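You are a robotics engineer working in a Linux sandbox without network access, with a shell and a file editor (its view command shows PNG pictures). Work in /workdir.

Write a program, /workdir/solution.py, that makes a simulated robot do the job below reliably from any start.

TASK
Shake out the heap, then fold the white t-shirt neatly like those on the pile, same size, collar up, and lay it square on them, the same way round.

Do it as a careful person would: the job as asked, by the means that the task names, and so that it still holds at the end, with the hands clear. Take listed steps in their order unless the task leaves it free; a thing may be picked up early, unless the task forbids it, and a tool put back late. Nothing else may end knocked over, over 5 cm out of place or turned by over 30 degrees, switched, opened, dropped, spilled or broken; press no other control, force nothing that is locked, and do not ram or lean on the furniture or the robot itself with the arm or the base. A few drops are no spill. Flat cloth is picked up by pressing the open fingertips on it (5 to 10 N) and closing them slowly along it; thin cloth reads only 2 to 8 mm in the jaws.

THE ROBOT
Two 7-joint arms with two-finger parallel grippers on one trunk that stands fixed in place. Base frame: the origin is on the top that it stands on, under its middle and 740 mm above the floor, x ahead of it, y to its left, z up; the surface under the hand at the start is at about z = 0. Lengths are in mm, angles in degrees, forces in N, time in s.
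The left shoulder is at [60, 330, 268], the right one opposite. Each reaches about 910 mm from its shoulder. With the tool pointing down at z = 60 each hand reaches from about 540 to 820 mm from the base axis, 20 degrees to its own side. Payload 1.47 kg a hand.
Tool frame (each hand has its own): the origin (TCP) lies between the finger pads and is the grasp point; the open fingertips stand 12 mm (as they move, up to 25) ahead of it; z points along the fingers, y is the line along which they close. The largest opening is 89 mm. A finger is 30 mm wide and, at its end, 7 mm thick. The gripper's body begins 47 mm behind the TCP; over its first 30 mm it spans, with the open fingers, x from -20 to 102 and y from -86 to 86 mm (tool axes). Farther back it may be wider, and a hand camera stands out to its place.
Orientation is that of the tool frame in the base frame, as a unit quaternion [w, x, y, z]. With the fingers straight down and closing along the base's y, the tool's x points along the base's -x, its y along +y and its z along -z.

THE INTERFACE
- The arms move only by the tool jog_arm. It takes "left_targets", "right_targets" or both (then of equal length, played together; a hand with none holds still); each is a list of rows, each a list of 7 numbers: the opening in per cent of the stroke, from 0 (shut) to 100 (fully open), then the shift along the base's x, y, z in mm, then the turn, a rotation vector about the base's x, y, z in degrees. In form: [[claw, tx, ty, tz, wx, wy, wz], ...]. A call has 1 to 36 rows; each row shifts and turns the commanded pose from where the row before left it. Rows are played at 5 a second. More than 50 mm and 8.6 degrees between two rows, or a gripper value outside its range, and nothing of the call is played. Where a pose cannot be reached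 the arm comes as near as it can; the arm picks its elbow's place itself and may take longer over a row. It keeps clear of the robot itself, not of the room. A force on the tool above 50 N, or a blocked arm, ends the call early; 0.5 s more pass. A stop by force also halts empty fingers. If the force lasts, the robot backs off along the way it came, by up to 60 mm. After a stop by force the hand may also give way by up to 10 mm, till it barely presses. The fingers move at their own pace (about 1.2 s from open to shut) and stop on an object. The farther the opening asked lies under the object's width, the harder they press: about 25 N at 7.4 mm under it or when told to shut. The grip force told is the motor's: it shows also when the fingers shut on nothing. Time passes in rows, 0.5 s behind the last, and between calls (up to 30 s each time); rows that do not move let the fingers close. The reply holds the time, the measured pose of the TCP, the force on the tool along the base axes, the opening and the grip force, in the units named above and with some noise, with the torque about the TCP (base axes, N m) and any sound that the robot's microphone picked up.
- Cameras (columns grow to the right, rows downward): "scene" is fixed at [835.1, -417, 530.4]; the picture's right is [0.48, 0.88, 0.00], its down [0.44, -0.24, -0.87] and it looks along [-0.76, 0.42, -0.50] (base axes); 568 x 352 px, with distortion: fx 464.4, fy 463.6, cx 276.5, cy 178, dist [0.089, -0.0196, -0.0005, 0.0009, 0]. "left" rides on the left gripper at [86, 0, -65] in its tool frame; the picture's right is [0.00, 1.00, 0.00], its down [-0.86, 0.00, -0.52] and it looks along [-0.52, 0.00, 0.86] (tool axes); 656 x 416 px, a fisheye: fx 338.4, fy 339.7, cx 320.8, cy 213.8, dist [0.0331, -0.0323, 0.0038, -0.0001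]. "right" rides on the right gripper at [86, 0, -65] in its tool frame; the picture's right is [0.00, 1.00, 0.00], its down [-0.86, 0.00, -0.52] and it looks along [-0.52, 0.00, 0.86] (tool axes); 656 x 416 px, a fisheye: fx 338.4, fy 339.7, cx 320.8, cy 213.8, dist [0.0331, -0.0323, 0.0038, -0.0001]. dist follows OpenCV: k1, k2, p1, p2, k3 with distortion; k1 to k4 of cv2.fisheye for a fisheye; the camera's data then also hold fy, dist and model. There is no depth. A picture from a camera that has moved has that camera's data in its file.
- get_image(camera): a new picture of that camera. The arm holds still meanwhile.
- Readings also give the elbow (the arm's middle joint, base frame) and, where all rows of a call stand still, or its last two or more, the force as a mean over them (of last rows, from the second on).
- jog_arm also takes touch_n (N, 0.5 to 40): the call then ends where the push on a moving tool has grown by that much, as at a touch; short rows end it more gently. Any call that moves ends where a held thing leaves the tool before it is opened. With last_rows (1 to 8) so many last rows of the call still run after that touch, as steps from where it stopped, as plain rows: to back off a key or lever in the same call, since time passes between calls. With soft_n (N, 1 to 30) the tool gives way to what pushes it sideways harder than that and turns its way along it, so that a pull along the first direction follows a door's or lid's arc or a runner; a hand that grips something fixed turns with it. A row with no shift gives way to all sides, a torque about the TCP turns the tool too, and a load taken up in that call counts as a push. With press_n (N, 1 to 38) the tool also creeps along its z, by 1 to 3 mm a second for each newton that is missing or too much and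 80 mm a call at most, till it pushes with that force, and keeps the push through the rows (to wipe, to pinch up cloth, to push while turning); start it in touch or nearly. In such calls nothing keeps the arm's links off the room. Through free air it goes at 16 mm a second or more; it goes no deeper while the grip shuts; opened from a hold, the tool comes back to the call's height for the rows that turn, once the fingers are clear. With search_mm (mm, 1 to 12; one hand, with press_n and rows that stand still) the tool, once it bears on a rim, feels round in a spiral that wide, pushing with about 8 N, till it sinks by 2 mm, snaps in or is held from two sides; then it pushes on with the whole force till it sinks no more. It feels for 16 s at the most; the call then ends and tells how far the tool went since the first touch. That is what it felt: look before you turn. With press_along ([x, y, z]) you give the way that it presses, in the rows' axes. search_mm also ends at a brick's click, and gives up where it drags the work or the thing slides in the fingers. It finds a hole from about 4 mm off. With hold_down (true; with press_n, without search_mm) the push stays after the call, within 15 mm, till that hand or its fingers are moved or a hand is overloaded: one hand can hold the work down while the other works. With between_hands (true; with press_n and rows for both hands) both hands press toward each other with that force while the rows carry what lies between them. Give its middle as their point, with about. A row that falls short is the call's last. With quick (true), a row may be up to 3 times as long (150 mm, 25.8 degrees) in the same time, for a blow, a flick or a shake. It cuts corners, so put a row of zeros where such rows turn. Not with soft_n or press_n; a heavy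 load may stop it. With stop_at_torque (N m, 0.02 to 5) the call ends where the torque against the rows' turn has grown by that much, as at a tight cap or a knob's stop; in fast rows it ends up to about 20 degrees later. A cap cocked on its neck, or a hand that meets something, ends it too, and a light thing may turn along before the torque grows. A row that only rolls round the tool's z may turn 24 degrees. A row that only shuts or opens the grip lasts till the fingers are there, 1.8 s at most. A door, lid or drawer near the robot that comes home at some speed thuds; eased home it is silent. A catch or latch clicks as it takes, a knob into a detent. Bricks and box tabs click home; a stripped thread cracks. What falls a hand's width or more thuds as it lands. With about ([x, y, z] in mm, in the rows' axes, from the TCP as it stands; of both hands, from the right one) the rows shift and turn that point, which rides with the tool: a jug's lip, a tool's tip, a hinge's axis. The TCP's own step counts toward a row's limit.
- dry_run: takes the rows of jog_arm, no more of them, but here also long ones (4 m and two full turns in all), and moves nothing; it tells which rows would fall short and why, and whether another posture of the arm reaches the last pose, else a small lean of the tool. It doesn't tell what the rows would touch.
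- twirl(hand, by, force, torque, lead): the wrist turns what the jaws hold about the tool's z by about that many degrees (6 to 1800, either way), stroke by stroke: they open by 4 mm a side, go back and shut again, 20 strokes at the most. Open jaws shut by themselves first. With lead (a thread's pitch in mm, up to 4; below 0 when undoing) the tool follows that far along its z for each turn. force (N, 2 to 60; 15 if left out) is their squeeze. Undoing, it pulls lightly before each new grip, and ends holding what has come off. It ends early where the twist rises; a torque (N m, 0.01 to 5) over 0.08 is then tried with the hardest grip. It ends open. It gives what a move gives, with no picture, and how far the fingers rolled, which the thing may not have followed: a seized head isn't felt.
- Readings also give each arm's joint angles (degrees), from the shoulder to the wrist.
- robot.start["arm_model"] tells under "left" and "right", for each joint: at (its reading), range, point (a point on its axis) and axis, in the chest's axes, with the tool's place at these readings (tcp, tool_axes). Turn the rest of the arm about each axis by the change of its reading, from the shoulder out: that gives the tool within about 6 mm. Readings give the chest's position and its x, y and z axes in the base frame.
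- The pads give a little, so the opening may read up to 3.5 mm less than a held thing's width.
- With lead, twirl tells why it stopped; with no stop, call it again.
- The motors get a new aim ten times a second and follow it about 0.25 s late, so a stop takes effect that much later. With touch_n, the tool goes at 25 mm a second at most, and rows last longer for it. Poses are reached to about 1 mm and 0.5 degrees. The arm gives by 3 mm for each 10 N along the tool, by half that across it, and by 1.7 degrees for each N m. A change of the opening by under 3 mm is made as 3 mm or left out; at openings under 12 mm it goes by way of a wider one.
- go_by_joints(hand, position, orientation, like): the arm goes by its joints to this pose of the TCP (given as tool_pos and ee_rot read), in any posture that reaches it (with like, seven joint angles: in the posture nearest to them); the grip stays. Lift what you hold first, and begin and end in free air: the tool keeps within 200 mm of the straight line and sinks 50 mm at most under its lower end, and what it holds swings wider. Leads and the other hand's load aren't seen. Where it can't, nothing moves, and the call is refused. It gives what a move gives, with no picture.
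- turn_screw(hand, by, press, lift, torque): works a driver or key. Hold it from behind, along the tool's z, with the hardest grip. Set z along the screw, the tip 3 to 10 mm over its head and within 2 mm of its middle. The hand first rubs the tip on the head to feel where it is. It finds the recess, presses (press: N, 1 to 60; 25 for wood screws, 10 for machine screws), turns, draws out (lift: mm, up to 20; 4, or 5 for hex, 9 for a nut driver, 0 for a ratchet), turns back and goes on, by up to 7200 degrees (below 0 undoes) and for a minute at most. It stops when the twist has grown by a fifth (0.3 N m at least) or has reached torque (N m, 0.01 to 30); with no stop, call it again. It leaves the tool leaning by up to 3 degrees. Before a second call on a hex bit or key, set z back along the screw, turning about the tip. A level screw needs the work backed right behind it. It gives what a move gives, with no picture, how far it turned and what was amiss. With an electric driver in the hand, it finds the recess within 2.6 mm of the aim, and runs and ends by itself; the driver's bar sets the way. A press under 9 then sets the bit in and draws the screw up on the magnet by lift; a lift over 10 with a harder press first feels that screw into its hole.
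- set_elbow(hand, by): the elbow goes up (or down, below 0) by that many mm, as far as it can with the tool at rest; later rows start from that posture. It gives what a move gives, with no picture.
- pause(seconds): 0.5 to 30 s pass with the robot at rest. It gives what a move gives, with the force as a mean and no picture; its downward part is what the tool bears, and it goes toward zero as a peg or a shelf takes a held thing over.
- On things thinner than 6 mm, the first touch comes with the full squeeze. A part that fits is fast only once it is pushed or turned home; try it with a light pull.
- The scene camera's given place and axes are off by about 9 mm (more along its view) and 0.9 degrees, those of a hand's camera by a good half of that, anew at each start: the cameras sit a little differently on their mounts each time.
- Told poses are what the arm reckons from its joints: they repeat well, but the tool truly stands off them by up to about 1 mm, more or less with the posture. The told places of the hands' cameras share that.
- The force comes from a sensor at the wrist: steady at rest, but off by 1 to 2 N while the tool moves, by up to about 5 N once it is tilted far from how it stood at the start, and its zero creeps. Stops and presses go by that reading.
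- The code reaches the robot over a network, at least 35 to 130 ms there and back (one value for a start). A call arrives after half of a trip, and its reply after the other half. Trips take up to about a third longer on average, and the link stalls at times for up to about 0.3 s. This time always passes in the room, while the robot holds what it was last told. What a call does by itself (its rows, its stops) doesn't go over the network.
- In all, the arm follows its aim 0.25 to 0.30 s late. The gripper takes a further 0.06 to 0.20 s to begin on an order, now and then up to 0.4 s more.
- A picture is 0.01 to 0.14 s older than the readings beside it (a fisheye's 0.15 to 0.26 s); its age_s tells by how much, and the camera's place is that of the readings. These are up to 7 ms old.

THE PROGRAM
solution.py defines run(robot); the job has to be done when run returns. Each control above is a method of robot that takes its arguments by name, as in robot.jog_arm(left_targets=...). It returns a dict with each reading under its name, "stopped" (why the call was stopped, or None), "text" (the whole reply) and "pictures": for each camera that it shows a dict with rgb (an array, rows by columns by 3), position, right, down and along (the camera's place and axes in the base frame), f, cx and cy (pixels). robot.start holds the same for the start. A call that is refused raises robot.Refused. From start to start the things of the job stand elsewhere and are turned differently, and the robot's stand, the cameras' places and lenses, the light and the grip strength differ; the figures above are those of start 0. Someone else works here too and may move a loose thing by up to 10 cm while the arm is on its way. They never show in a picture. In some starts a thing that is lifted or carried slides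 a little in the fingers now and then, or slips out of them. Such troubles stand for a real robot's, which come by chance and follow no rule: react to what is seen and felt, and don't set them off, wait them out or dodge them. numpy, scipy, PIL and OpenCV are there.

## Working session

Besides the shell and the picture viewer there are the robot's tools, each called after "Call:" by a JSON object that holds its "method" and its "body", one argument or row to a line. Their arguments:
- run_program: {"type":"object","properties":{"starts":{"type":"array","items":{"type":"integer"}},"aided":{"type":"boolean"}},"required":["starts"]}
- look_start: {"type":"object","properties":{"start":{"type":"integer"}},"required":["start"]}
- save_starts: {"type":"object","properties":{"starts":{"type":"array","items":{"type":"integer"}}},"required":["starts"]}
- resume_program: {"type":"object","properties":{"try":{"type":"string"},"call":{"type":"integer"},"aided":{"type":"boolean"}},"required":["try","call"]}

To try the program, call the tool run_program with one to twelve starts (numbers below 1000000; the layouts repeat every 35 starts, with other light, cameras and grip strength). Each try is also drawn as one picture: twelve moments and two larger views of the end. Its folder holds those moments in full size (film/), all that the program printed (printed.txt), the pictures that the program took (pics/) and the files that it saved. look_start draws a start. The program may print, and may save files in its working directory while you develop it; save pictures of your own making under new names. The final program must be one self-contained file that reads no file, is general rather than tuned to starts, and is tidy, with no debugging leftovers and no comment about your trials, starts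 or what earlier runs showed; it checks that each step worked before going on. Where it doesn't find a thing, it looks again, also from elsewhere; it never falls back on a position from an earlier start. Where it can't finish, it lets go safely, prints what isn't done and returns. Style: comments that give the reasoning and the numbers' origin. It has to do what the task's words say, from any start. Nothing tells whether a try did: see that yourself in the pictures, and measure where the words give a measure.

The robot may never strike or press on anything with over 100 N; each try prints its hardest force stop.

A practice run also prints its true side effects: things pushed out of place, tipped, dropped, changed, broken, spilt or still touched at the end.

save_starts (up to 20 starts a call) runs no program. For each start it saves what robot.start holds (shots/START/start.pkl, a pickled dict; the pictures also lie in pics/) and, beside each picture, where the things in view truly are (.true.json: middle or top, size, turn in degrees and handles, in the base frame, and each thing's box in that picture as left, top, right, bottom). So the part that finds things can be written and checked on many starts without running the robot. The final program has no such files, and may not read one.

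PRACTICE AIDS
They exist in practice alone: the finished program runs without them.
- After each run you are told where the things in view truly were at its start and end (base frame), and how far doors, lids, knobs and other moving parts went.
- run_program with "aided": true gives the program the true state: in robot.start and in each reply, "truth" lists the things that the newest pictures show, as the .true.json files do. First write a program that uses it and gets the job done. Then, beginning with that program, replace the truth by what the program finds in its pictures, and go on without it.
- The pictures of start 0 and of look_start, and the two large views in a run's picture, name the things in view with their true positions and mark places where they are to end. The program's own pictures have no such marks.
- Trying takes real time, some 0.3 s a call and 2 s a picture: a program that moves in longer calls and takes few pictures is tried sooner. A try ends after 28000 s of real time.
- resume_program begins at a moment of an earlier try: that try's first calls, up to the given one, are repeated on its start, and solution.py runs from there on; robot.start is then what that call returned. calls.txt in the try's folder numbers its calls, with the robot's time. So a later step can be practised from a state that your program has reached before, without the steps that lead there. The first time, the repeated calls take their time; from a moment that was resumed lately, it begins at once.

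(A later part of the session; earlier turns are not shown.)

```bash
cd /workdir; cat src/20_vision.py src/30_room.py
```

```text
# ---------------------------------------------------------------- pictures, as maps of the table
CELL = 2.0          # mm; about one pixel of a hand camera from the viewing height
GRID = np.stack(np.meshgrid(np.arange(-320, 1000, CELL), np.arange(-900, 900, CELL), indexing="ij"), -1)
# The table right in front of the robot, where its colour is sampled.
MIDDLE = (np.abs(GRID[..., 0] - 330) < 220) & (np.abs(GRID[..., 1]) < 380)


def sample(layer, points):
    """A map's values at points on the table."""
    at = (np.asarray(points, float) - GRID[0, 0]) / CELL
    values = ndi.map_coordinates(layer, at.reshape(-1, 2).T, output=float, order=1, mode="nearest")
    return values.reshape(at.shape[:-1])


def painted(polygon):
    """The map that is true inside a polygon."""
    layer = np.zeros(GRID.shape[:2], np.uint8)
    corners = (np.asarray(polygon) - GRID[0, 0])[:, ::-1] / CELL
    return cv2.fillPoly(layer, [np.round(16 * corners).astype(np.int32)], 1, shift=4) > 0


def depth_in(mask):
    """Signed distance (mm) from a mask's edge, positive inside."""
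    inside, outside = (cv2.distanceTransform(m.astype(np.uint8), cv2.DIST_L2, 5) for m in (mask, ~mask))
    return CELL * (inside - outside - 0.5 * np.sign(inside - outside))


def opened(mask, radius):
    """The mask without what is narrower than a disc of this radius (mm)."""
    size = 2 * int(radius / CELL) + 1
    disc = cv2.getStructuringElement(cv2.MORPH_ELLIPSE, (size, size))
    return cv2.morphologyEx(mask.astype(np.uint8), cv2.MORPH_OPEN, disc) > 0


def patches(mask, least=0.0):
    """The connected parts of at least this area (mm²), the largest first."""
    count, labels, stats, _ = cv2.connectedComponentsWithStats(mask.astype(np.uint8))
    areas = stats[1:, cv2.CC_STAT_AREA] * CELL ** 2
    return [labels == k + 1 for k in np.argsort(-areas) if areas[k] >= least]


def outline(mask):
    """Points along the outer edge of a mask."""
    edges = cv2.findContours(mask.astype(np.uint8), cv2.RETR_EXTERNAL, cv2.CHAIN_APPROX_NONE)[0]
    return max(edges, key=len)[:, 0, ::-1] * CELL + GRID[0, 0]


def hull(points):
    return cv2.convexHull(np.asarray(points, np.float32))[:, 0].astype(float)


class Frame:
    """Axes on the table: v runs along `angle`, u to the left of it."""

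    def __init__(self, origin, angle):
        self.origin, self.angle = np.asarray(origin, float), float(angle)
        self.along, self.side = way(angle), way(angle + 90)

    def at(self, u, v):
        u, v = np.broadcast_arrays(u, v)
        return self.origin + u[..., None] * self.side + v[..., None] * self.along

    def of(self, points):
        offset = np.asarray(points) - self.origin
        return offset @ self.side, offset @ self.along


class Shot:
    """A hand camera's picture. `mount` corrects the camera's told place (mm) and axes (degrees)."""

    def __init__(self, picture, poses, hand, mount):
        self.picture, self.poses, self.hand = picture, poses, hand
        self.told_axes = np.array([picture["right"], picture["down"], picture["along"]], float)
        self.place, self.axes = self.camera(mount)
        self.clear = self.unhidden(poses)

    def camera(self, mount):
        turn = Rotation.from_rotvec(mount[3:], degrees=True).as_matrix()
        return self.picture["position"] + mount[:3] @ self.told_axes, turn @ self.told_axes

    def remounted(self, mount):
        return Shot(self.picture, self.poses, self.hand, mount)

    def pixels(self, points):
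        """OpenCV's fisheye model."""
        p, k = self.picture, self.picture["dist"]
        local = (points - self.place) @ self.axes.T
        off_axis = norm(local[..., :2]) + 1e-9
        t = np.minimum(np.arctan2(off_axis, local[..., 2]), 1.3)
        bent = t * np.polyval([k[3], k[2], k[1], k[0], 1], t * t)
        return local[..., :2] * (bent / off_axis)[..., None] * [p["f"], p["fy"]] + [p["cx"], p["cy"]]

    def unhidden(self, poses):
        """The pixels that show neither the lens's rim nor the robot, which is as white as the shirt."""
        p = self.picture
        rows, columns = np.indices(p["rgb"].shape[:2])
        clear = (np.hypot(columns - p["cx"], rows - p["cy"]) < p["f"]).astype(np.uint8)
        balls = [([0, 0, z], MAST_RADIUS) for z in range(0, 400, 30)]
        for hand in HANDS:
            balls += [([*SHOULDER[hand][:2], z], 64 + z / 10) for z in range(0, 300, 30)]
            pose = poses[hand][None]
            arm = list(zip(arm_balls(hand, pose, *elbow_up(hand, pose)[:2])[0], BALL_RADII + 6))
            balls += arm[:5] if hand == self.hand else arm
        tool = rotation(poses[self.hand])
        balls += [(tcp_at(poses[self.hand]) + tool.apply([0, side * (50 + 0.1 * back), 4 - back]), 17)
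                  for side in (-1, 1) for back in range(0, 50, 8)]      # the open fingers
        for centre, radius in balls:
            centre = np.asarray(centre, float)
            if unit(centre - self.place) @ self.axes[2] > 0.3:
                size = p["f"] * np.arcsin(min(1, radius / norm(centre - self.place)))
                cv2.circle(clear, self.pixels(centre).astype(int).tolist(), int(1.1 * size), 0, -1)
        return clear

    def from_above(self, height):
        """Log colour of the plane at this height, and where that plane is in view."""
        points = np.concatenate([GRID, np.full(GRID.shape[:2] + (1,), height)], -1)
        at = self.pixels(points).astype(np.float32)
        colour = cv2.remap(self.picture["rgb"], at, None, cv2.INTER_CUBIC).astype(np.float32)
        seen = cv2.remap(self.clear, at, None, cv2.INTER_NEAREST) > 0
        return np.log(cv2.GaussianBlur(colour, (0, 0), 0.7) + 4), seen


class Map:
    """A shot seen from above, its colours taken relative to the bare table's.

    That cancels exposure, colour cast and the fall of the light, which differ between cameras."""

    def __init__(self, shot, height, table=MIDDLE):
        self.shot, self.height = shot, height
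        colour, self.seen = shot.from_above(height)
        x, y = (GRID[..., 0] - 350) / 400, GRID[..., 1] / 500
        terms = np.stack([np.ones_like(x), x, y, x * x, x * y, y * y], -1)
        used = (table & self.seen)[::4, ::4]
        known, values = terms[::4, ::4][used], colour[::4, ::4][used]
        # The table is darker than the shirts, so the fit starts from the darker samples.
        level, tint = values.mean(1), values[:, 0] - values[:, 2]
        low, high = np.percentile(level, [8, 45])
        bare = (level > low) & (level < high) & (np.abs(tint - np.median(tint)) < 0.1)
        for tolerance, order in ((0.2, 1), (0.15, 3), (0.12, 3), (0.1, 6), (0.09, 6), (0.08, 6)):
            fit = np.linalg.lstsq(known[bare, :order], values[bare], rcond=None)[0]
            bare = (np.abs(values - known[:, :order] @ fit) < tolerance).all(1)
        relative = colour - terms @ fit
        self.light = relative.min(-1)                       # table 0, grey shirt 0.3, white shirt 0.6
        self.warmth = relative[..., 0] - relative[..., 2]   # print -0.6, basket -0.45, wall 0.2, floor 0.43
        self.blue = self.seen & (self.warmth < -0.3)


# ---------------------------------------------------------------- the table and what stands on it
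PILE_TOP = 40.0     # two folded shirts; the cameras' fit and a touch before laying refine it


def table_outline(shots):
    """The table is the even, colourless ground; wall and floor are both warmer in tint."""
    found = np.zeros_like(MIDDLE)
    for shot in shots:
        table = MIDDLE
        for _ in range(2):      # the second pass takes the table's colour from all of it
            view = Map(shot, 0, table)
            even = np.abs(cv2.GaussianBlur(view.warmth, (0, 0), 2)) < 0.085
            parts = patches(opened(view.seen & even & (np.abs(view.light) < 0.3), 14))
            if not parts:
                raise Trouble("the table is not to be seen")
            table = max(parts, key=lambda part: (part & MIDDLE).sum())
        found |= table
    return cv2.approxPolyDP(hull(GRID[found]).astype(np.float32), 8, True)[:, 0].astype(float)


class Pile:
    """The top shirt of the pile: its frame lies at its middle, with v toward the collar."""

    def __init__(self, frame, width, length, ink, light):
        self.frame, self.width, self.length, self.ink, self.light = frame, width, length, ink, light
        self.hand = min(HANDS, key=lambda hand: norm(frame.origin - SHOULDER[hand][:2]))

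    def corners(self, margin=0.0):
        return self.frame.at(np.array([-1, 1, 1, -1]) * (self.width / 2 + margin),
                             np.array([-1, -1, 1, 1]) * (self.length / 2 + margin))


def print_dots(shot, near):
    """Middles of the dots of the pile's print, which is expected about `near`."""
    colour, seen = shot.from_above(PILE_TOP)
    area = norm(GRID - near) < 85
    if seen[area].mean() < 0.6:
        return np.zeros((0, 2))
    blueness = colour[..., 2] - colour[..., 0]
    blueness -= np.median(blueness[area & seen])
    dots = []
    for dot in patches((blueness > 0.22) & area & seen, 30):
        wider = ndi.binary_dilation(dot, iterations=2)
        if (area & seen)[wider].all():          # a dot that is cut off has no true middle
            weight = np.maximum(blueness - 0.1, 0) * wider
            dots.append(np.tensordot(weight, GRID, 2) / weight.sum())
    return np.reshape(dots, (-1, 2))


def find_pile(view, table):
    """An evenly grey rectangle with a blue print; the print lies toward the folded end."""
    inked = ndi.binary_dilation(view.blue, iterations=3)
    for dot in patches(view.blue & table, 200):
        if dot.sum() * CELL ** 2 > 2500:        # that is the basket
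            continue
        around = (norm(GRID - GRID[dot].mean(0)) < 60) & view.seen & ~inked
        if around.sum() < 1000:
            continue
        low, level, high = np.percentile(view.light[around], [20, 50, 80])
        if level < 0.12 or high - low > 0.15:   # bare table, or the folds of the heap
            continue
        cloth = view.seen & (view.light > level / 2) & (view.light < level + 0.2)
        cloth = ndi.binary_closing(cloth | (inked & (norm(GRID - GRID[dot].mean(0)) < 70)), iterations=3)
        for top in patches(opened(ndi.binary_fill_holes(cloth), 14), 30000):
            _, sides, turn = cv2.minAreaRect(outline(top).astype(np.float32))
            if not (top & dot).any() or top.sum() * CELL ** 2 < 0.85 * sides[0] * sides[1]:
                continue
            middle, ink = GRID[top].mean(0), GRID[top & view.blue].mean(0)
            to_collar = angle_of(middle - ink)
            frame, width, length = squared(top, Frame(middle, to_collar + wrap(turn - to_collar, 90)))
            if max(width, length) < 330:
                return Pile(frame, width, length, ink, level)
    return None


def pile_under(view, white, pile):
    """The pile's frame where the white shirt covers most of it: the nearest to the known one
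    that takes in all the grey that shows, and nothing of the table."""
    near = view.seen & (depth_in(white) < -6) & (norm(GRID - pile.frame.origin) < 300)
    grey = GRID[opened(near & (np.abs(view.light - pile.light) < 0.09) & (view.warmth < 0.12), 4)]
    bare = GRID[opened(near & (view.light < pile.light / 3), 4)]

    def moved(values):
        return Frame(pile.frame.origin + values[:2], pile.frame.angle + values[2])

    def misfit(values):
        out = [np.maximum(np.abs(u) - pile.width / 2, np.abs(v) - pile.length / 2)
               for u, v in map(moved(values).of, (grey, bare))]
        return np.concatenate([np.maximum(out[0] - 3, 0), np.maximum(-out[1] - 3, 0), values * [1, 1, 3]])

    return moved(least_squares(misfit, np.zeros(3), loss="soft_l1", f_scale=5).x)


def extent(mask, frame, stations, across=True):
    """Where the mask begins and ends, along u at these v (or along v at these u)."""
    run = np.arange(-600, 600.0)
    grid = (run[None], np.asarray(stations, float)[:, None])
    inside = sample(mask, frame.at(*(grid if across else grid[::-1]))) > 0.5
    met = np.where(inside.any(1), 0, np.nan)
    return met + run[inside.argmax(1)], met + run[::-1][inside[:, ::-1].argmax(1)]


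def squared(mask, frame, reach=70):
    """Centres a frame on a roughly rectangular mask and turns it to its long sides."""
    stations = np.arange(-reach, reach + 1, 5.0)
    for _ in range(2):
        middle = np.mean(extent(mask, frame, stations), 0)
        met = np.isfinite(middle)
        slope, shift = np.polyfit(stations[met], middle[met], 1)
        start, end = (np.nanmedian(k) for k in extent(mask, frame, stations, across=False))
        frame = Frame(frame.at(shift, (start + end) / 2), frame.angle + np.degrees(np.arctan(slope)))
    left, right = extent(mask, frame, stations)
    return frame, np.nanmedian(right - left), end - start


def camera_mount(sightings):
    """Fits a hand camera's true place to its sightings of the print's dots, [(shot, dots)].

    The told place is off by some 5 mm and 0.5 degrees, which makes 12 mm on the table. With
    the true one, the dots come out at the same points from wherever they are seen. Gives None
    if they don't, as when the pile was moved meanwhile."""
    first = sightings[0][1]
    start = np.column_stack([first, np.full(len(first), PILE_TOP)])
    rays = []
    for shot, dots in sightings:
        shifted = dots - dots.mean(0) + first.mean(0)
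        matched = dots[norm(first[:, None] - shifted).argmin(1)]
        rays.append(unit((np.column_stack([matched, start[:, 2]]) - shot.place) @ shot.axes.T))

    def misfit(values):
        mount, rise, shifts = values[:6], values[6], values[7:].reshape(-1, 2)
        points = start + np.column_stack([shifts, np.full(len(start), rise)])
        errors = [mount / [4, 4, 9, 0.5, 0.5, 0.5], [rise / 10]]
        for (shot, _), ray in zip(sightings, rays):
            place, axes = shot.camera(mount)
            errors.append((unit((points - place) @ axes.T) - ray).ravel() / 0.002)  # 0.7 pixels
        return np.concatenate(errors)

    fit = least_squares(misfit, np.zeros(7 + first.size))
    FITS.append(fit)
    return fit.x[:6] if np.abs(fit.fun[7:]).max() < 4 else None


FITS = []


class Room:
    """The table, the walls at its edges, the basket and the pile."""

    def __init__(self, shots):
        corners = table_outline(shots)
        self.table = painted(corners)
        self.on_table = depth_in(self.table)
        views = [Map(shot, 0, self.table) for shot in shots]
        self.walls = [wall for a, b in zip(corners, np.roll(corners, -1, 0))
                      for wall in self.wall_at(a, b, corners.mean(0), views)]
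        # Nothing is known of the room behind the table, so that is shunned like a wall.
        self.walls.append((way(180), max(-corners[:, 0].min(), 115)))       # 115: the robot's own feet
        # The basket's rim is displaced outward in these maps, so its patch covers all of it.
        basket = np.zeros_like(self.table)
        for view in views:
            for patch in patches(opened(view.blue & (self.on_table > -40), 10), 5000):
                basket |= painted(hull(GRID[patch]))
        self.off_basket = -depth_in(basket) if basket.any() else np.full(basket.shape, 999.0)
        self.off_pile = np.full(basket.shape, 999.0)
        self.pile = self.off_tall = self.free = self.airy = self.workable = None
        self.shunned = []       # poses at which a move or a pinch has failed

    @staticmethod
    def wall_at(a, b, middle, views):
        """A wall at a long edge of the table shows as a light, slightly warm strip beyond it.

        The floor is much warmer (0.38 and up), and what lies below the table is darker."""
        outward = way(angle_of(b - a) + 90)
        outward *= np.sign((a - middle) @ outward)
        if norm(b - a) < 250 or max(SHOULDER[hand][:2] @ outward for hand in HANDS) > a @ outward - 160:
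            return []           # the arms could not work with a wall that near
        beyond = np.linspace(a, b, 40)[:, None] + np.arange(20, 90, 10)[:, None] * outward
        seen, warmth, light = np.array([[sample(layer, beyond) for layer in (view.seen, view.warmth, view.light)]
                                        for view in views]).swapaxes(0, 1)
        shown = (seen > 0.5) & (warmth > 0.1)       # not so where the arms or the basket hide the edge
        if shown.any(0).mean() < 0.35 or np.median(warmth[shown]) > 0.34 or np.median(light[shown]) < -0.08:
            return []
        return [(outward, a @ outward - 10)]        # switches stand out from it

    def set_pile(self, pile):
        """Notes the pile, and with it how much room there is (mm) at each point of the table."""
        self.pile = pile
        self.off_pile = -depth_in(painted(pile.corners(8)))
        reach = [norm(GRID - SHOULDER[hand][:2]) for hand in HANDS]
        self.off_tall = np.minimum.reduce([reach[0] - 65, reach[1] - 65, norm(GRID) - MAST_RADIUS,
                                           self.gap(GRID, 0 * reach[0])])
        # Where cloth may lie: a little of it may reach past an open edge.
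        self.free = np.minimum.reduce([self.on_table + 45, self.off_pile, self.off_tall])
        # Where it may hang: over the table, in case it slips out.
        self.airy = np.minimum(self.on_table + 30, self.off_tall)
        # Where it can be pinched: an upright hand needs 70 mm round it, 100 mm next to a
        # shoulder, and reaches 715 mm.
        nearer = np.minimum(*reach)
        self.workable = np.minimum.reduce([self.on_table - 5, self.off_pile - 15, self.off_tall - 70,
                                           nearer - 165, 715 - nearer, GRID[..., 0] - 60])

    def gap(self, flat, height):
        """Distance of points from the walls and the basket (100 mm high)."""
        basket = np.hypot(np.maximum(sample(self.off_basket, flat), 0), np.maximum(height - 100, 0))
        return np.minimum.reduce([basket] + [offset - flat @ outward for outward, offset in self.walls])

    def over_pile(self, flat, height):
        return np.hypot(np.maximum(sample(self.off_pile, flat), 0), np.maximum(height - PILE_TOP, 0))
```

```bash
cd /workdir; cat src/35_cloth.py src/40_model.py
```

```text
# ---------------------------------------------------------------- the white shirt
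# One half of the spread shirt, u across it and v from the hem toward the collar, as measured
# in pictures: hem corner, armpit, the two ends of the cuff, shoulder, neck.
HALF_SHIRT = np.array([[176, 0], [176, 280], [215, 295], [215, 385], [150, 437], [55, 478]], float)
SHIRT = np.vstack([HALF_SHIRT, HALF_SHIRT[::-1] * [-1, 1]])
HALF_BODY, SHIRT_LENGTH = 176.0, 478.0


class Cloth:
    """The white shirt's outline, as it lies on the table."""

    def __init__(self, view, room, stacked=False):
        self.view, self.room = view, room
        # The pile's top is seen beyond its foot; there, only what is whiter than it counts.
        pile = room.pile.corners(8)
        on_pile = painted(hull([*pile, *self.projected(pile, PILE_TOP, view.height)]))
        allowed = view.seen & (room.on_table > -30) & (room.off_tall > 0)
        bright = view.light > np.where(on_pile | stacked, room.pile.light + 0.14, 0.22)
        white = opened(allowed & bright & (view.warmth < 0.25), 3)
        blue = view.blue & allowed & (stacked | ~on_pile)
        parts = patches(ndi.binary_closing(white | blue, iterations=3), 6000)
        if not parts:
            raise Trouble("the white shirt is not to be seen")
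        self.mask = ndi.binary_fill_holes(parts[0])
        self.points, self.edge = GRID[self.mask], outline(self.mask)
        self.middle, self.depth = self.points.mean(0), depth_in(self.mask)
        self.ink = GRID[blue & (self.depth > 2)]
        self.whole = view.seen[(self.depth < 0) & (self.depth > -6)].mean() > 0.97

    def projected(self, points, height, onto):
        """Where the camera's rays through points at one height meet another height."""
        camera = self.view.shot.place
        return camera[:2] + (points - camera[:2]) * (camera[2] - onto) / (camera[2] - height)

    def outward(self, point):
        """The direction in which the outline points at one of its points."""
        return angle_of(point - self.points[norm(self.points - point) < 55].mean(0))

    def farthest(self, direction):
        """The outline's outermost point in a direction; of a blunt end, its middle."""
        reach = self.edge @ way(direction)
        close = self.edge[(reach > reach.max() - 4) & (norm(self.edge - self.edge[reach.argmax()]) < 50)]
        return self.edge[norm(self.edge - close.mean(0)).argmin()]

    def tips(self):
        """The parts that stick out, the most pointed and farthest out first."""
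        found = []
        for point in (self.farthest(direction) for direction in range(0, 360, 15)):
            filled = (norm(self.points - point) < 55).sum() * CELL ** 2 / (np.pi * 55 ** 2)
            # On the side turned from the camera, a heap's top is seen beyond its foot.
            averted = max(0, (point - self.view.shot.place[:2]) @ way(self.outward(point)))
            found.append((norm(point - self.middle) - 200 * filled - 0.1 * averted, point))
        tips = []
        for _, point in sorted(found, key=lambda item: -item[0]):
            if all(norm(point - other) > 45 for other in tips):
                tips.append(point)
        return tips

    def spot(self, tip, inset=14.0):
        """Where and along which direction to pinch a tip."""
        direction = self.outward(tip)
        point, ground = tip - inset * way(direction), 0.0
        raised_point = self.projected(point, self.view.height, PILE_TOP + 10)
        if sample(self.room.off_pile, raised_point) < 0:
            point, ground = raised_point, PILE_TOP + 10
        return Spot(point, direction, ground, (0, -30, 30, 90))

    def side(self, frame, side, stations):
        """How far the outline lies to one side (1 or -1) of a frame's v axis, at these v."""
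        return side * extent(self.mask, frame, stations)[(side + 1) // 2]

    def ends(self, frame, stations):
        """The v at which the outline begins and ends, at these u."""
        return extent(self.mask, frame, stations, across=False)

    def along_sides(self, shirt, sides, last):
        """The frame, turned and shifted to the mean line of these sides from the hem up to
        v = `last`; and how far they stray from that line, as rows of u."""
        stations = np.arange(25, last, 15.0)
        for _ in range(3):
            edges = np.array([side * self.side(shirt, side, stations) for side in sides])
            met = np.isfinite(edges).all(0)
            if met.sum() < 8:
                raise Trouble("the shirt is not where it was left")
            slope, shift = np.polyfit(stations[met], edges.mean(0)[met], 1)
            start = np.nanmedian(self.ends(shirt, shift - 100 * np.mean(sides) + np.arange(-60, 61, 10))[0])
            shirt = Frame(shirt.at(shift + slope * start, start), shirt.angle + np.degrees(np.arctan(slope)))
        return shirt, edges

    def neck(self, shirt):
        """The point midway between the collar's tips, which stand out from the shoulders."""
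        u, v = shirt.of(self.edge)
        tips = [np.argmax(np.where(np.abs(side * u - 55) < 42, v + 0.2 * side * u, -np.inf)) for side in (1, -1)]
        return self.edge[tips].mean(0)

    def lies_flat(self, shirt):
        """Whether hem, sides and neck lie where a spread shirt has them, and the shoulders as
        far out as they will show; sleeves may lie as they like, since they are folded in."""
        half = np.vstack([np.linspace(*pair, 8) for pair in (
            ([10, 0], [160, 0]), ([HALF_BODY, 15], [HALF_BODY, 255]), ([110, 454], HALF_SHIRT[-1]))])
        off = np.abs(sample(self.depth, shirt.at(half[:, 0] * [[1], [-1]], half[:, 1])))
        say('   flat?', float(np.percentile(off, 90)), float(off.max()), float(shirt.of(self.edge)[1].max()))
        return np.percentile(off, 90) < 13 and off.max() < 20 and shirt.of(self.edge)[1].max() < SHIRT_LENGTH + 22

    def hem_spots(self, shirt):
        """The hem's corners, to be pinched across the hem, just inside both edges."""
        spots = []
        for side in (1, -1):
            near = self.edge[norm(self.edge - shirt.at(side * HALF_BODY, 0)) < 90]
            u, v = shirt.of(near[np.argmax(near @ (side * shirt.side - shirt.along))])
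            u = side * (np.fmin(self.side(shirt, side, [v + 25])[0], abs(u) + 10) - 17)
            spots.append(Spot(shirt.at(u, np.fmax(self.ends(shirt, [u - 8 * side])[0][0], v - 10) + 4), shirt.angle))
        return spots


def find_hem(cloth):
    """The end of the cloth that looks most like the hem: a straight edge and two square sides.

    Gives its frame (origin at the hem's middle, v into the shirt) and the share of those
    three edges that the outline follows."""
    across, up = np.linspace(-0.9, 0.9, 21), np.arange(15, 211, 15.0)

    def edges(half):
        return np.concatenate([across * half, 0 * up + half, 0 * up - half]), np.concatenate([0 * across, up, up])

    def misfit(values):
        return sample(cloth.depth, Frame(values[:2], values[2]).at(*edges(values[3])))

    guesses = []
    shifts = np.stack(np.meshgrid(np.arange(-96, 97, 12.0), np.arange(-6, 80, 12.0)), -1).reshape(-1, 2)
    for angle in range(0, 360, 5):
        frame = Frame(cloth.middle, angle)
        origins = frame.at(shifts[:, 0], frame.of(cloth.edge)[1].min() + shifts[:, 1])
        off = sample(cloth.depth, origins[:, None] + Frame([0, 0], angle).at(*edges(HALF_BODY - 5)))
        cost = np.minimum(np.abs(off), 30).mean(1)
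        guesses.append((cost.min(), angle, origins[cost.argmin()]))
    found = []
    for _, angle, origin in sorted(guesses, key=lambda guess: guess[0]):
        if len(found) < 4 and all(abs(wrap(angle - other.angle)) > 40 for other, _ in found):
            # Soft pleats make the body narrower, by up to 30 mm; it is never much wider.
            fit = least_squares(misfit, [*origin, angle, HALF_BODY - 5], loss="cauchy", f_scale=6,
                                bounds=([-np.inf] * 3 + [HALF_BODY - 15], [np.inf] * 3 + [HALF_BODY + 4])).x
            found.append((Frame(fit[:2], fit[2]), np.mean(np.exp(-(misfit(fit) / 14) ** 2))))
    return max(found, key=lambda hem: hem[1])


class Folded:
    """The measures of the folded shirt. Its frame lies at its middle, with v toward the collar."""

    def __init__(self, cloth, angle):
        self.cloth = cloth
        self.frame, self.width, self.length = squared(cloth.mask, Frame(cloth.middle, angle))
        u, v = self.frame.of(cloth.edge)
        self.sticking_out = max(np.abs(u).max() - self.width / 2, np.abs(v).max() - self.length / 2)
        self.filled = len(cloth.points) * CELL ** 2 / (np.ptp(u) * np.ptp(v))
        self.collar_off = abs(self.frame.of(cloth.neck(self.frame))[0])

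    def faults(self, pile, slack=0):
        """What keeps it from being folded neatly, like the pile's shirts.

        Those bulge some 15 mm beyond the size that their edges give, so the sizes that are
        within 25 mm of both lie mostly above that."""
        say('  folded', self.frame.origin, self.frame.angle, self.width, self.length, 'out', self.sticking_out, 'fill', self.filled, 'collar', self.collar_off, 'ink', len(self.cloth.ink))
        checks = {"its size is off": max(abs(self.width - pile.width - 6), abs(self.length - pile.length - 8)) < 17 + slack,
                  "something sticks out": self.sticking_out < 17,
                  "it is not square": self.filled > 0.82,
                  "its front is not on top": len(self.cloth.ink) > 150,
                  "its collar is not in the middle": self.collar_off < 25}
        return [fault for fault, fine in checks.items() if not fine]

    def off_edges(self, pile):
        """How far it is from the pile's four edges, at the worst."""
        u, v = pile.frame.of(self.cloth.edge)
        off = np.array([u.max(), -u.min(), v.max(), -v.min()]) - np.repeat([pile.width, pile.length], 2) / 2 - 6
        say('  off', off, 'turn', wrap(self.frame.angle - pile.frame.angle), np.array(pile.frame.of(self.frame.origin)))
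        return np.abs(off).max()


# ---------------------------------------------------------------- the arms, as a model
# A pose is [x, y, z, yaw, lean_x, lean_y]. At yaw 0 the jaws close along y and the camera
# sits on the -x side; the lean tips the fingers toward +x and +y by so many degrees.
# The hand leans about its fingertips, so x, y, z is the TCP's place only while it is upright.

SHOULDER = {"left": np.array([60.0, 330.0, 268.0]), "right": np.array([60.0, -330.0, 268.0])}
# Link lengths from robot.start["arm_model"]: shoulder to elbow, elbow to wrist, and from
# the wrist along and across the tool to the TCP. The wrist's roll axis stands 12.7 degrees
# off the line from the elbow.
UPPER_ARM, FOREARM, TOOL_ALONG, TOOL_ACROSS, FOREARM_KINK = 297.7, 351.2, 247.0, 76.0, 12.7
TIPS = 22.0                     # from the TCP to where the fingertips hold cloth
WRIST_RANGE = (150.0, 635.0)    # from the shoulder; the joints end at about 130 and 649
ROLL_RANGE = 160.0              # the last joint ends at 175
MAST_RADIUS = 40.0              # the post between the arms
# Balls that cover an arm. Those of the two long links are given along the link and toward
# the outside of the elbow's bend, those of the hand in the tool's axes; the last is the radius.
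UPPER_BALLS = np.array([[100, 18, 62], [205, 37, 52], [UPPER_ARM, 0, 62]])
FOREARM_BALLS = np.array([[70, 55, 50], [165, 42, 48], [260, 20, 48], [FOREARM, 0, 54]])
HAND_BALLS = np.array([[0, 0, -247, 50], [0, 0, -190, 46], [0, 0, -140, 46],    # flange, force sensor
                       [0, 36, -85, 42], [0, -36, -85, 42], [90, 0, -78, 36],   # body, camera
                       [0, 18, -5, 24], [0, -18, -5, 24]], float)               # half-open fingers
BALL_RADII = np.concatenate([balls[:, -1] for balls in (UPPER_BALLS, FOREARM_BALLS, HAND_BALLS)])
ARM_BALLS = len(UPPER_BALLS) + len(FOREARM_BALLS)
# How far apart the balls of the two arms must stay; the robot keeps wider of an upper arm.
BALLS_APART = np.add.outer(*[BALL_RADII + 30 * (np.arange(len(BALL_RADII)) < 2)] * 2)


def rotation(pose):
    pose = np.asarray(pose, float)
    zero = np.zeros_like(pose[..., 0])
    lean = Rotation.from_rotvec(np.stack([pose[..., 5], -pose[..., 4], zero], -1), degrees=True)
    yaw = Rotation.from_rotvec(np.stack([zero, zero, pose[..., 3]], -1), degrees=True)
    return lean * yaw * Rotation.from_quat([0, 1, 0, 0])


def tcp_at(poses):
    return poses[..., :3] - TIPS * (rotation(poses).apply([0, 0, 1]) + [0, 0, 1])


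def heading(hand, point):
    return angle_of(np.asarray(point)[..., :2] - SHOULDER[hand][:2])


def pose_of(hand, place, turned):
    """The inverse of `rotation`, for a TCP at this place."""
    tool = turned.apply([0, 0, 1])
    lean = unit(tool[:2]) * np.degrees(np.arccos(np.clip(-tool[2], -1, 1)))
    yaw = -angle_of((rotation([0, 0, 0, 0, *lean]).inv() * turned).apply([1, 0, 0]))
    middle = heading(hand, place - TOOL_ALONG * tool) + 180
    return np.array([*(place + TIPS * (tool + [0, 0, 1])), middle + wrap(yaw - middle), *lean])


def turn_between(first, second, axis):
    return np.degrees(np.arctan2(np.sum(np.cross(first, second) * axis, 1), np.sum(first * second, 1)))


def elbow_up(hand, poses):
    """Elbow and wrist for each pose when the elbow is at its highest, and the reach to spare."""
    camera_side, _, tool = rotation(poses).as_matrix().transpose(2, 0, 1)
    flange = tcp_at(poses) - TOOL_ALONG * tool - SHOULDER[hand]
    out = unit(flange * [1, 1, 0])
    side = np.cross(out, [0, 0, 1])
    across = unit(np.cross(side, tool))
    for _ in range(2):          # the wrist's offset turns with the forearm, so go round twice
        wrist = flange - TOOL_ACROSS * across
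        span, along = norm(wrist), unit(wrist)
        foot = np.clip((span ** 2 + UPPER_ARM ** 2 - FOREARM ** 2) / (2 * span), -UPPER_ARM, UPPER_ARM)
        rise = np.sqrt(UPPER_ARM ** 2 - foot ** 2)
        elbow = foot[:, None] * along + rise[:, None] * unit(np.cross(side, along))
        forearm = unit(wrist - elbow)
        roll_axis = forearm - np.tan(np.radians(FOREARM_KINK)) * np.cross(side, forearm)
        across = unit(unit(roll_axis - np.sum(roll_axis * tool, 1)[:, None] * tool) + 0.5 * across)
    roll = poses[:, 3] - 180 - angle_of(out)
    roll += wrap(turn_between(camera_side, across, tool) - roll)
    # The joints spin where the wrist is straight, or right over the shoulder.
    spare = np.minimum.reduce([span - WRIST_RANGE[0], WRIST_RANGE[1] - span, 3 * (ROLL_RANGE - np.abs(roll)),
                               3 * (turn_between(tool, roll_axis, side) - 12), np.sum(wrist * out, 1) - 80])
    return elbow + SHOULDER[hand], wrist + SHOULDER[hand], spare


def arm_balls(hand, poses, elbow, wrist):
    upper, fore = unit(elbow - SHOULDER[hand]), unit(wrist - elbow)
    hinge = unit(np.cross(upper, fore))
    return np.concatenate([
        SHOULDER[hand] + UPPER_BALLS[:, :2] @ np.stack([upper, np.cross(upper, hinge)], 1),
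        elbow[:, None] + FOREARM_BALLS[:, :2] @ np.stack([fore, np.cross(fore, hinge)], 1),
        tcp_at(poses)[:, None] + HAND_BALLS[:, :3] @ rotation(poses).inv().as_matrix()], 1)


def room_for(hand, poses, room, posture=None):
    """For each pose, the least gap (mm) of one arm to its own limits, the robot's fixed parts
    and the room; and its balls. The posture is (elbows, wrists, reach to spare)."""
    shape, poses = poses.shape[:-1], poses.reshape(-1, 6)
    elbow, wrist, spare = posture or elbow_up(hand, poses)
    balls = arm_balls(hand, poses, elbow, wrist)
    flat, height = balls[..., :2], balls[..., 2]
    gaps = [norm(flat) - MAST_RADIUS, room.gap(flat, height), room.over_pile(flat, height)]
    # The columns that carry the arms, with the margins that the robot itself keeps from them.
    own = np.hypot(norm(flat - SHOULDER[hand][:2]), np.maximum(height - SHOULDER[hand][2], 0)) - 68
    own[:, :ARM_BALLS] = np.inf         # the arm grows out of this one
    other = np.hypot(norm(flat - SHOULDER[OTHER[hand]][:2]), np.maximum(height - 380, 0))
    gaps += [own, other - np.interp(height, [100, 220], [68, 108])]
    gap = (np.minimum.reduce(gaps) - BALL_RADII).min(1)
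    over_table = (height - BALL_RADII)[:, :-2].min(1)
    gap = np.minimum.reduce([gap, spare + 10, over_table])
    return gap.reshape(shape), balls.reshape(*shape, len(BALL_RADII), 3)


def between(left, right):
    """The gap between two arms, given as their balls."""
    squares = ((left ** 2).sum(-1)[..., None] + (right ** 2).sum(-1)[..., None, :]
               - 2 * left @ np.swapaxes(right, -1, -2))
    return (np.sqrt(np.maximum(squares, 0)) - BALLS_APART).min((-2, -1))


def clearance(tracks, room, postures=None):
    """The least gap at each row of the hands' tracks; a track of one pose is a hand at rest."""
    gaps, balls = zip(*(room_for(hand, tracks[hand], room, postures and postures[hand]) for hand in HANDS))
    return np.minimum.reduce([between(*balls)] + [gap for gap in gaps if len(gap) > 1])


def eased(hand, poses, room):
    """The poses, leaning toward or away from the shoulder as little as gives the arm room."""
    eased_poses = np.array(poses, float)
    poses = eased_poses.reshape(-1, 6)
    tight = room_for(hand, poses, room)[0] < 20
    if tight.any():
        extra = np.arange(-54, 67, 6.0)
        tried = np.repeat(poses[tight, None], len(extra), 1)
        tried[..., 4:] += extra[:, None] * way(heading(hand, tried))
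        worth = np.minimum(room_for(hand, tried, room)[0], 20) - 0.3 * np.abs(extra)
        poses[tight] = tried[np.arange(len(tried)), worth.argmax(1)]
    return eased_poses


def yaws_for(hand, point, closing):
    """The hand's yaws that close the jaws along this direction."""
    middle = heading(hand, point) + 180
    off = wrap(closing - 90 - middle, 180)
    return [middle + k for k in (off, off - np.copysign(180, off)) if abs(k) < ROLL_RANGE]


def tracks_through(start, stops, step=46.0):
    """Rows for both hands from their start poses through the stops ({hand: pose} each)."""
    now = {hand: np.array(start[hand], float) for hand in HANDS}
    tracks = {hand: [now[hand]] for hand in HANDS}
    moved = {hand for stop in stops for hand in stop}
    for stop in stops:
        change = {hand: np.asarray(stop.get(hand, now[hand]), float) - now[hand] for hand in moved}
        # a row may shift by 50 mm and turn by 8.6 degrees
        count = max(max(norm(d[:3]) / step, norm(d[3:]) / 7.5) for d in change.values())
        count = max(1, int(np.ceil(count)))
        for hand, d in change.items():
            tracks[hand] += [now[hand] + d * k / count for k in range(1, count + 1)]
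            now[hand] = now[hand] + d
    return {hand: np.array(track) for hand, track in tracks.items()}


class Chain:
    """An arm's seven joints. It follows rows with the least motion of the joints, whereby its
    elbow strays from the highest place, which the plans assume."""

    def __init__(self, hand, model):
        self.hand, chest = hand, SHOULDER[hand] * [0, 0, 1]
        self.at, self.limits = np.array(model["at"], float), np.array(model["range"], float)
        self.points, self.axes = model["point"] + chest, unit(np.array(model["axis"], float))
        self.tcp, self.tool = model["tcp"] + chest, np.transpose(model["tool_axes"])

    def placed(self, angles):
        """The joints' points and axes, the TCP and the tool's axes at these joint angles."""
        turn, shift, points, axes = np.eye(3), np.zeros(3), [], []
        for point, axis, angle in zip(self.points, self.axes, np.radians(angles - self.at)):
            points.append(turn @ point + shift)
            axes.append(turn @ axis)
            turn = turn @ cv2.Rodrigues(axis * angle)[0]
            shift = points[-1] - turn @ point
        return np.array(points), np.array(axes), turn @ self.tcp + shift, turn @ self.tool

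    def toward(self, angles, pose, rounds=3, used=np.ones((7, 1))):
        """The nearest joint angles that reach a pose (Gauss-Newton; a radian counts as 200 mm)."""
        place, goal = tcp_at(pose), rotation(pose).as_matrix()
        for _ in range(rounds):
            points, axes, tcp, tool = self.placed(angles)
            error = np.append(place - tcp, 200 * cv2.Rodrigues(goal @ tool.T)[0])
            effect = used * np.hstack([np.cross(axes, tcp - points), 200 * axes])
            change = np.degrees(effect @ np.linalg.solve(effect.T @ effect + 100 * np.eye(6), error))
            angles = angles + change * 20 / max(20, np.abs(change).max())
        return angles

    def posture(self, series):
        """The elbows, wrists and room to the joints' ends for a series of joint angles.

        A third joint at 35 degrees counts as no room left, since from there on it strays fast."""
        points = np.array([self.placed(angles)[0] for angles in series])
        to_end = np.minimum(series - self.limits[:, 0], self.limits[:, 1] - series).min(1)
        return points[:, 3], points[:, 5], np.minimum(3 * (to_end - 4), np.maximum(35 - np.abs(series[:, 2]), -10))

    def follow(self, angles, track):
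        """The postures along a track of rows."""
        return self.posture(np.array(list(accumulate(track, self.toward, initial=angles))[1:]))

    def sweep(self, begin, end):
        """The poses and postures on the way from one set of joint angles to another."""
        series = np.linspace(begin, end, 3 + int(np.abs((end - begin)[:6]).max() / 7 + abs(end[6] - begin[6]) / 30))
        poses = [pose_of(self.hand, tcp, Rotation.from_matrix(tool)) for *_, tcp, tool in map(self.placed, series)]
        return np.array(poses), self.posture(series)

    def angles_for(self, pose, third=0.0):
        """The joint angles for a pose, given the third; with none, the elbow is at its highest."""
        out, mirror = heading(self.hand, pose), np.sign(SHOULDER[self.hand][1])
        guess = np.array([-mirror * out, -20, third, 110, 0, 70, mirror * (pose[3] - 180 - out)])
        return self.toward(guess, pose, 15, 1 - np.eye(7)[:, [2]])
```

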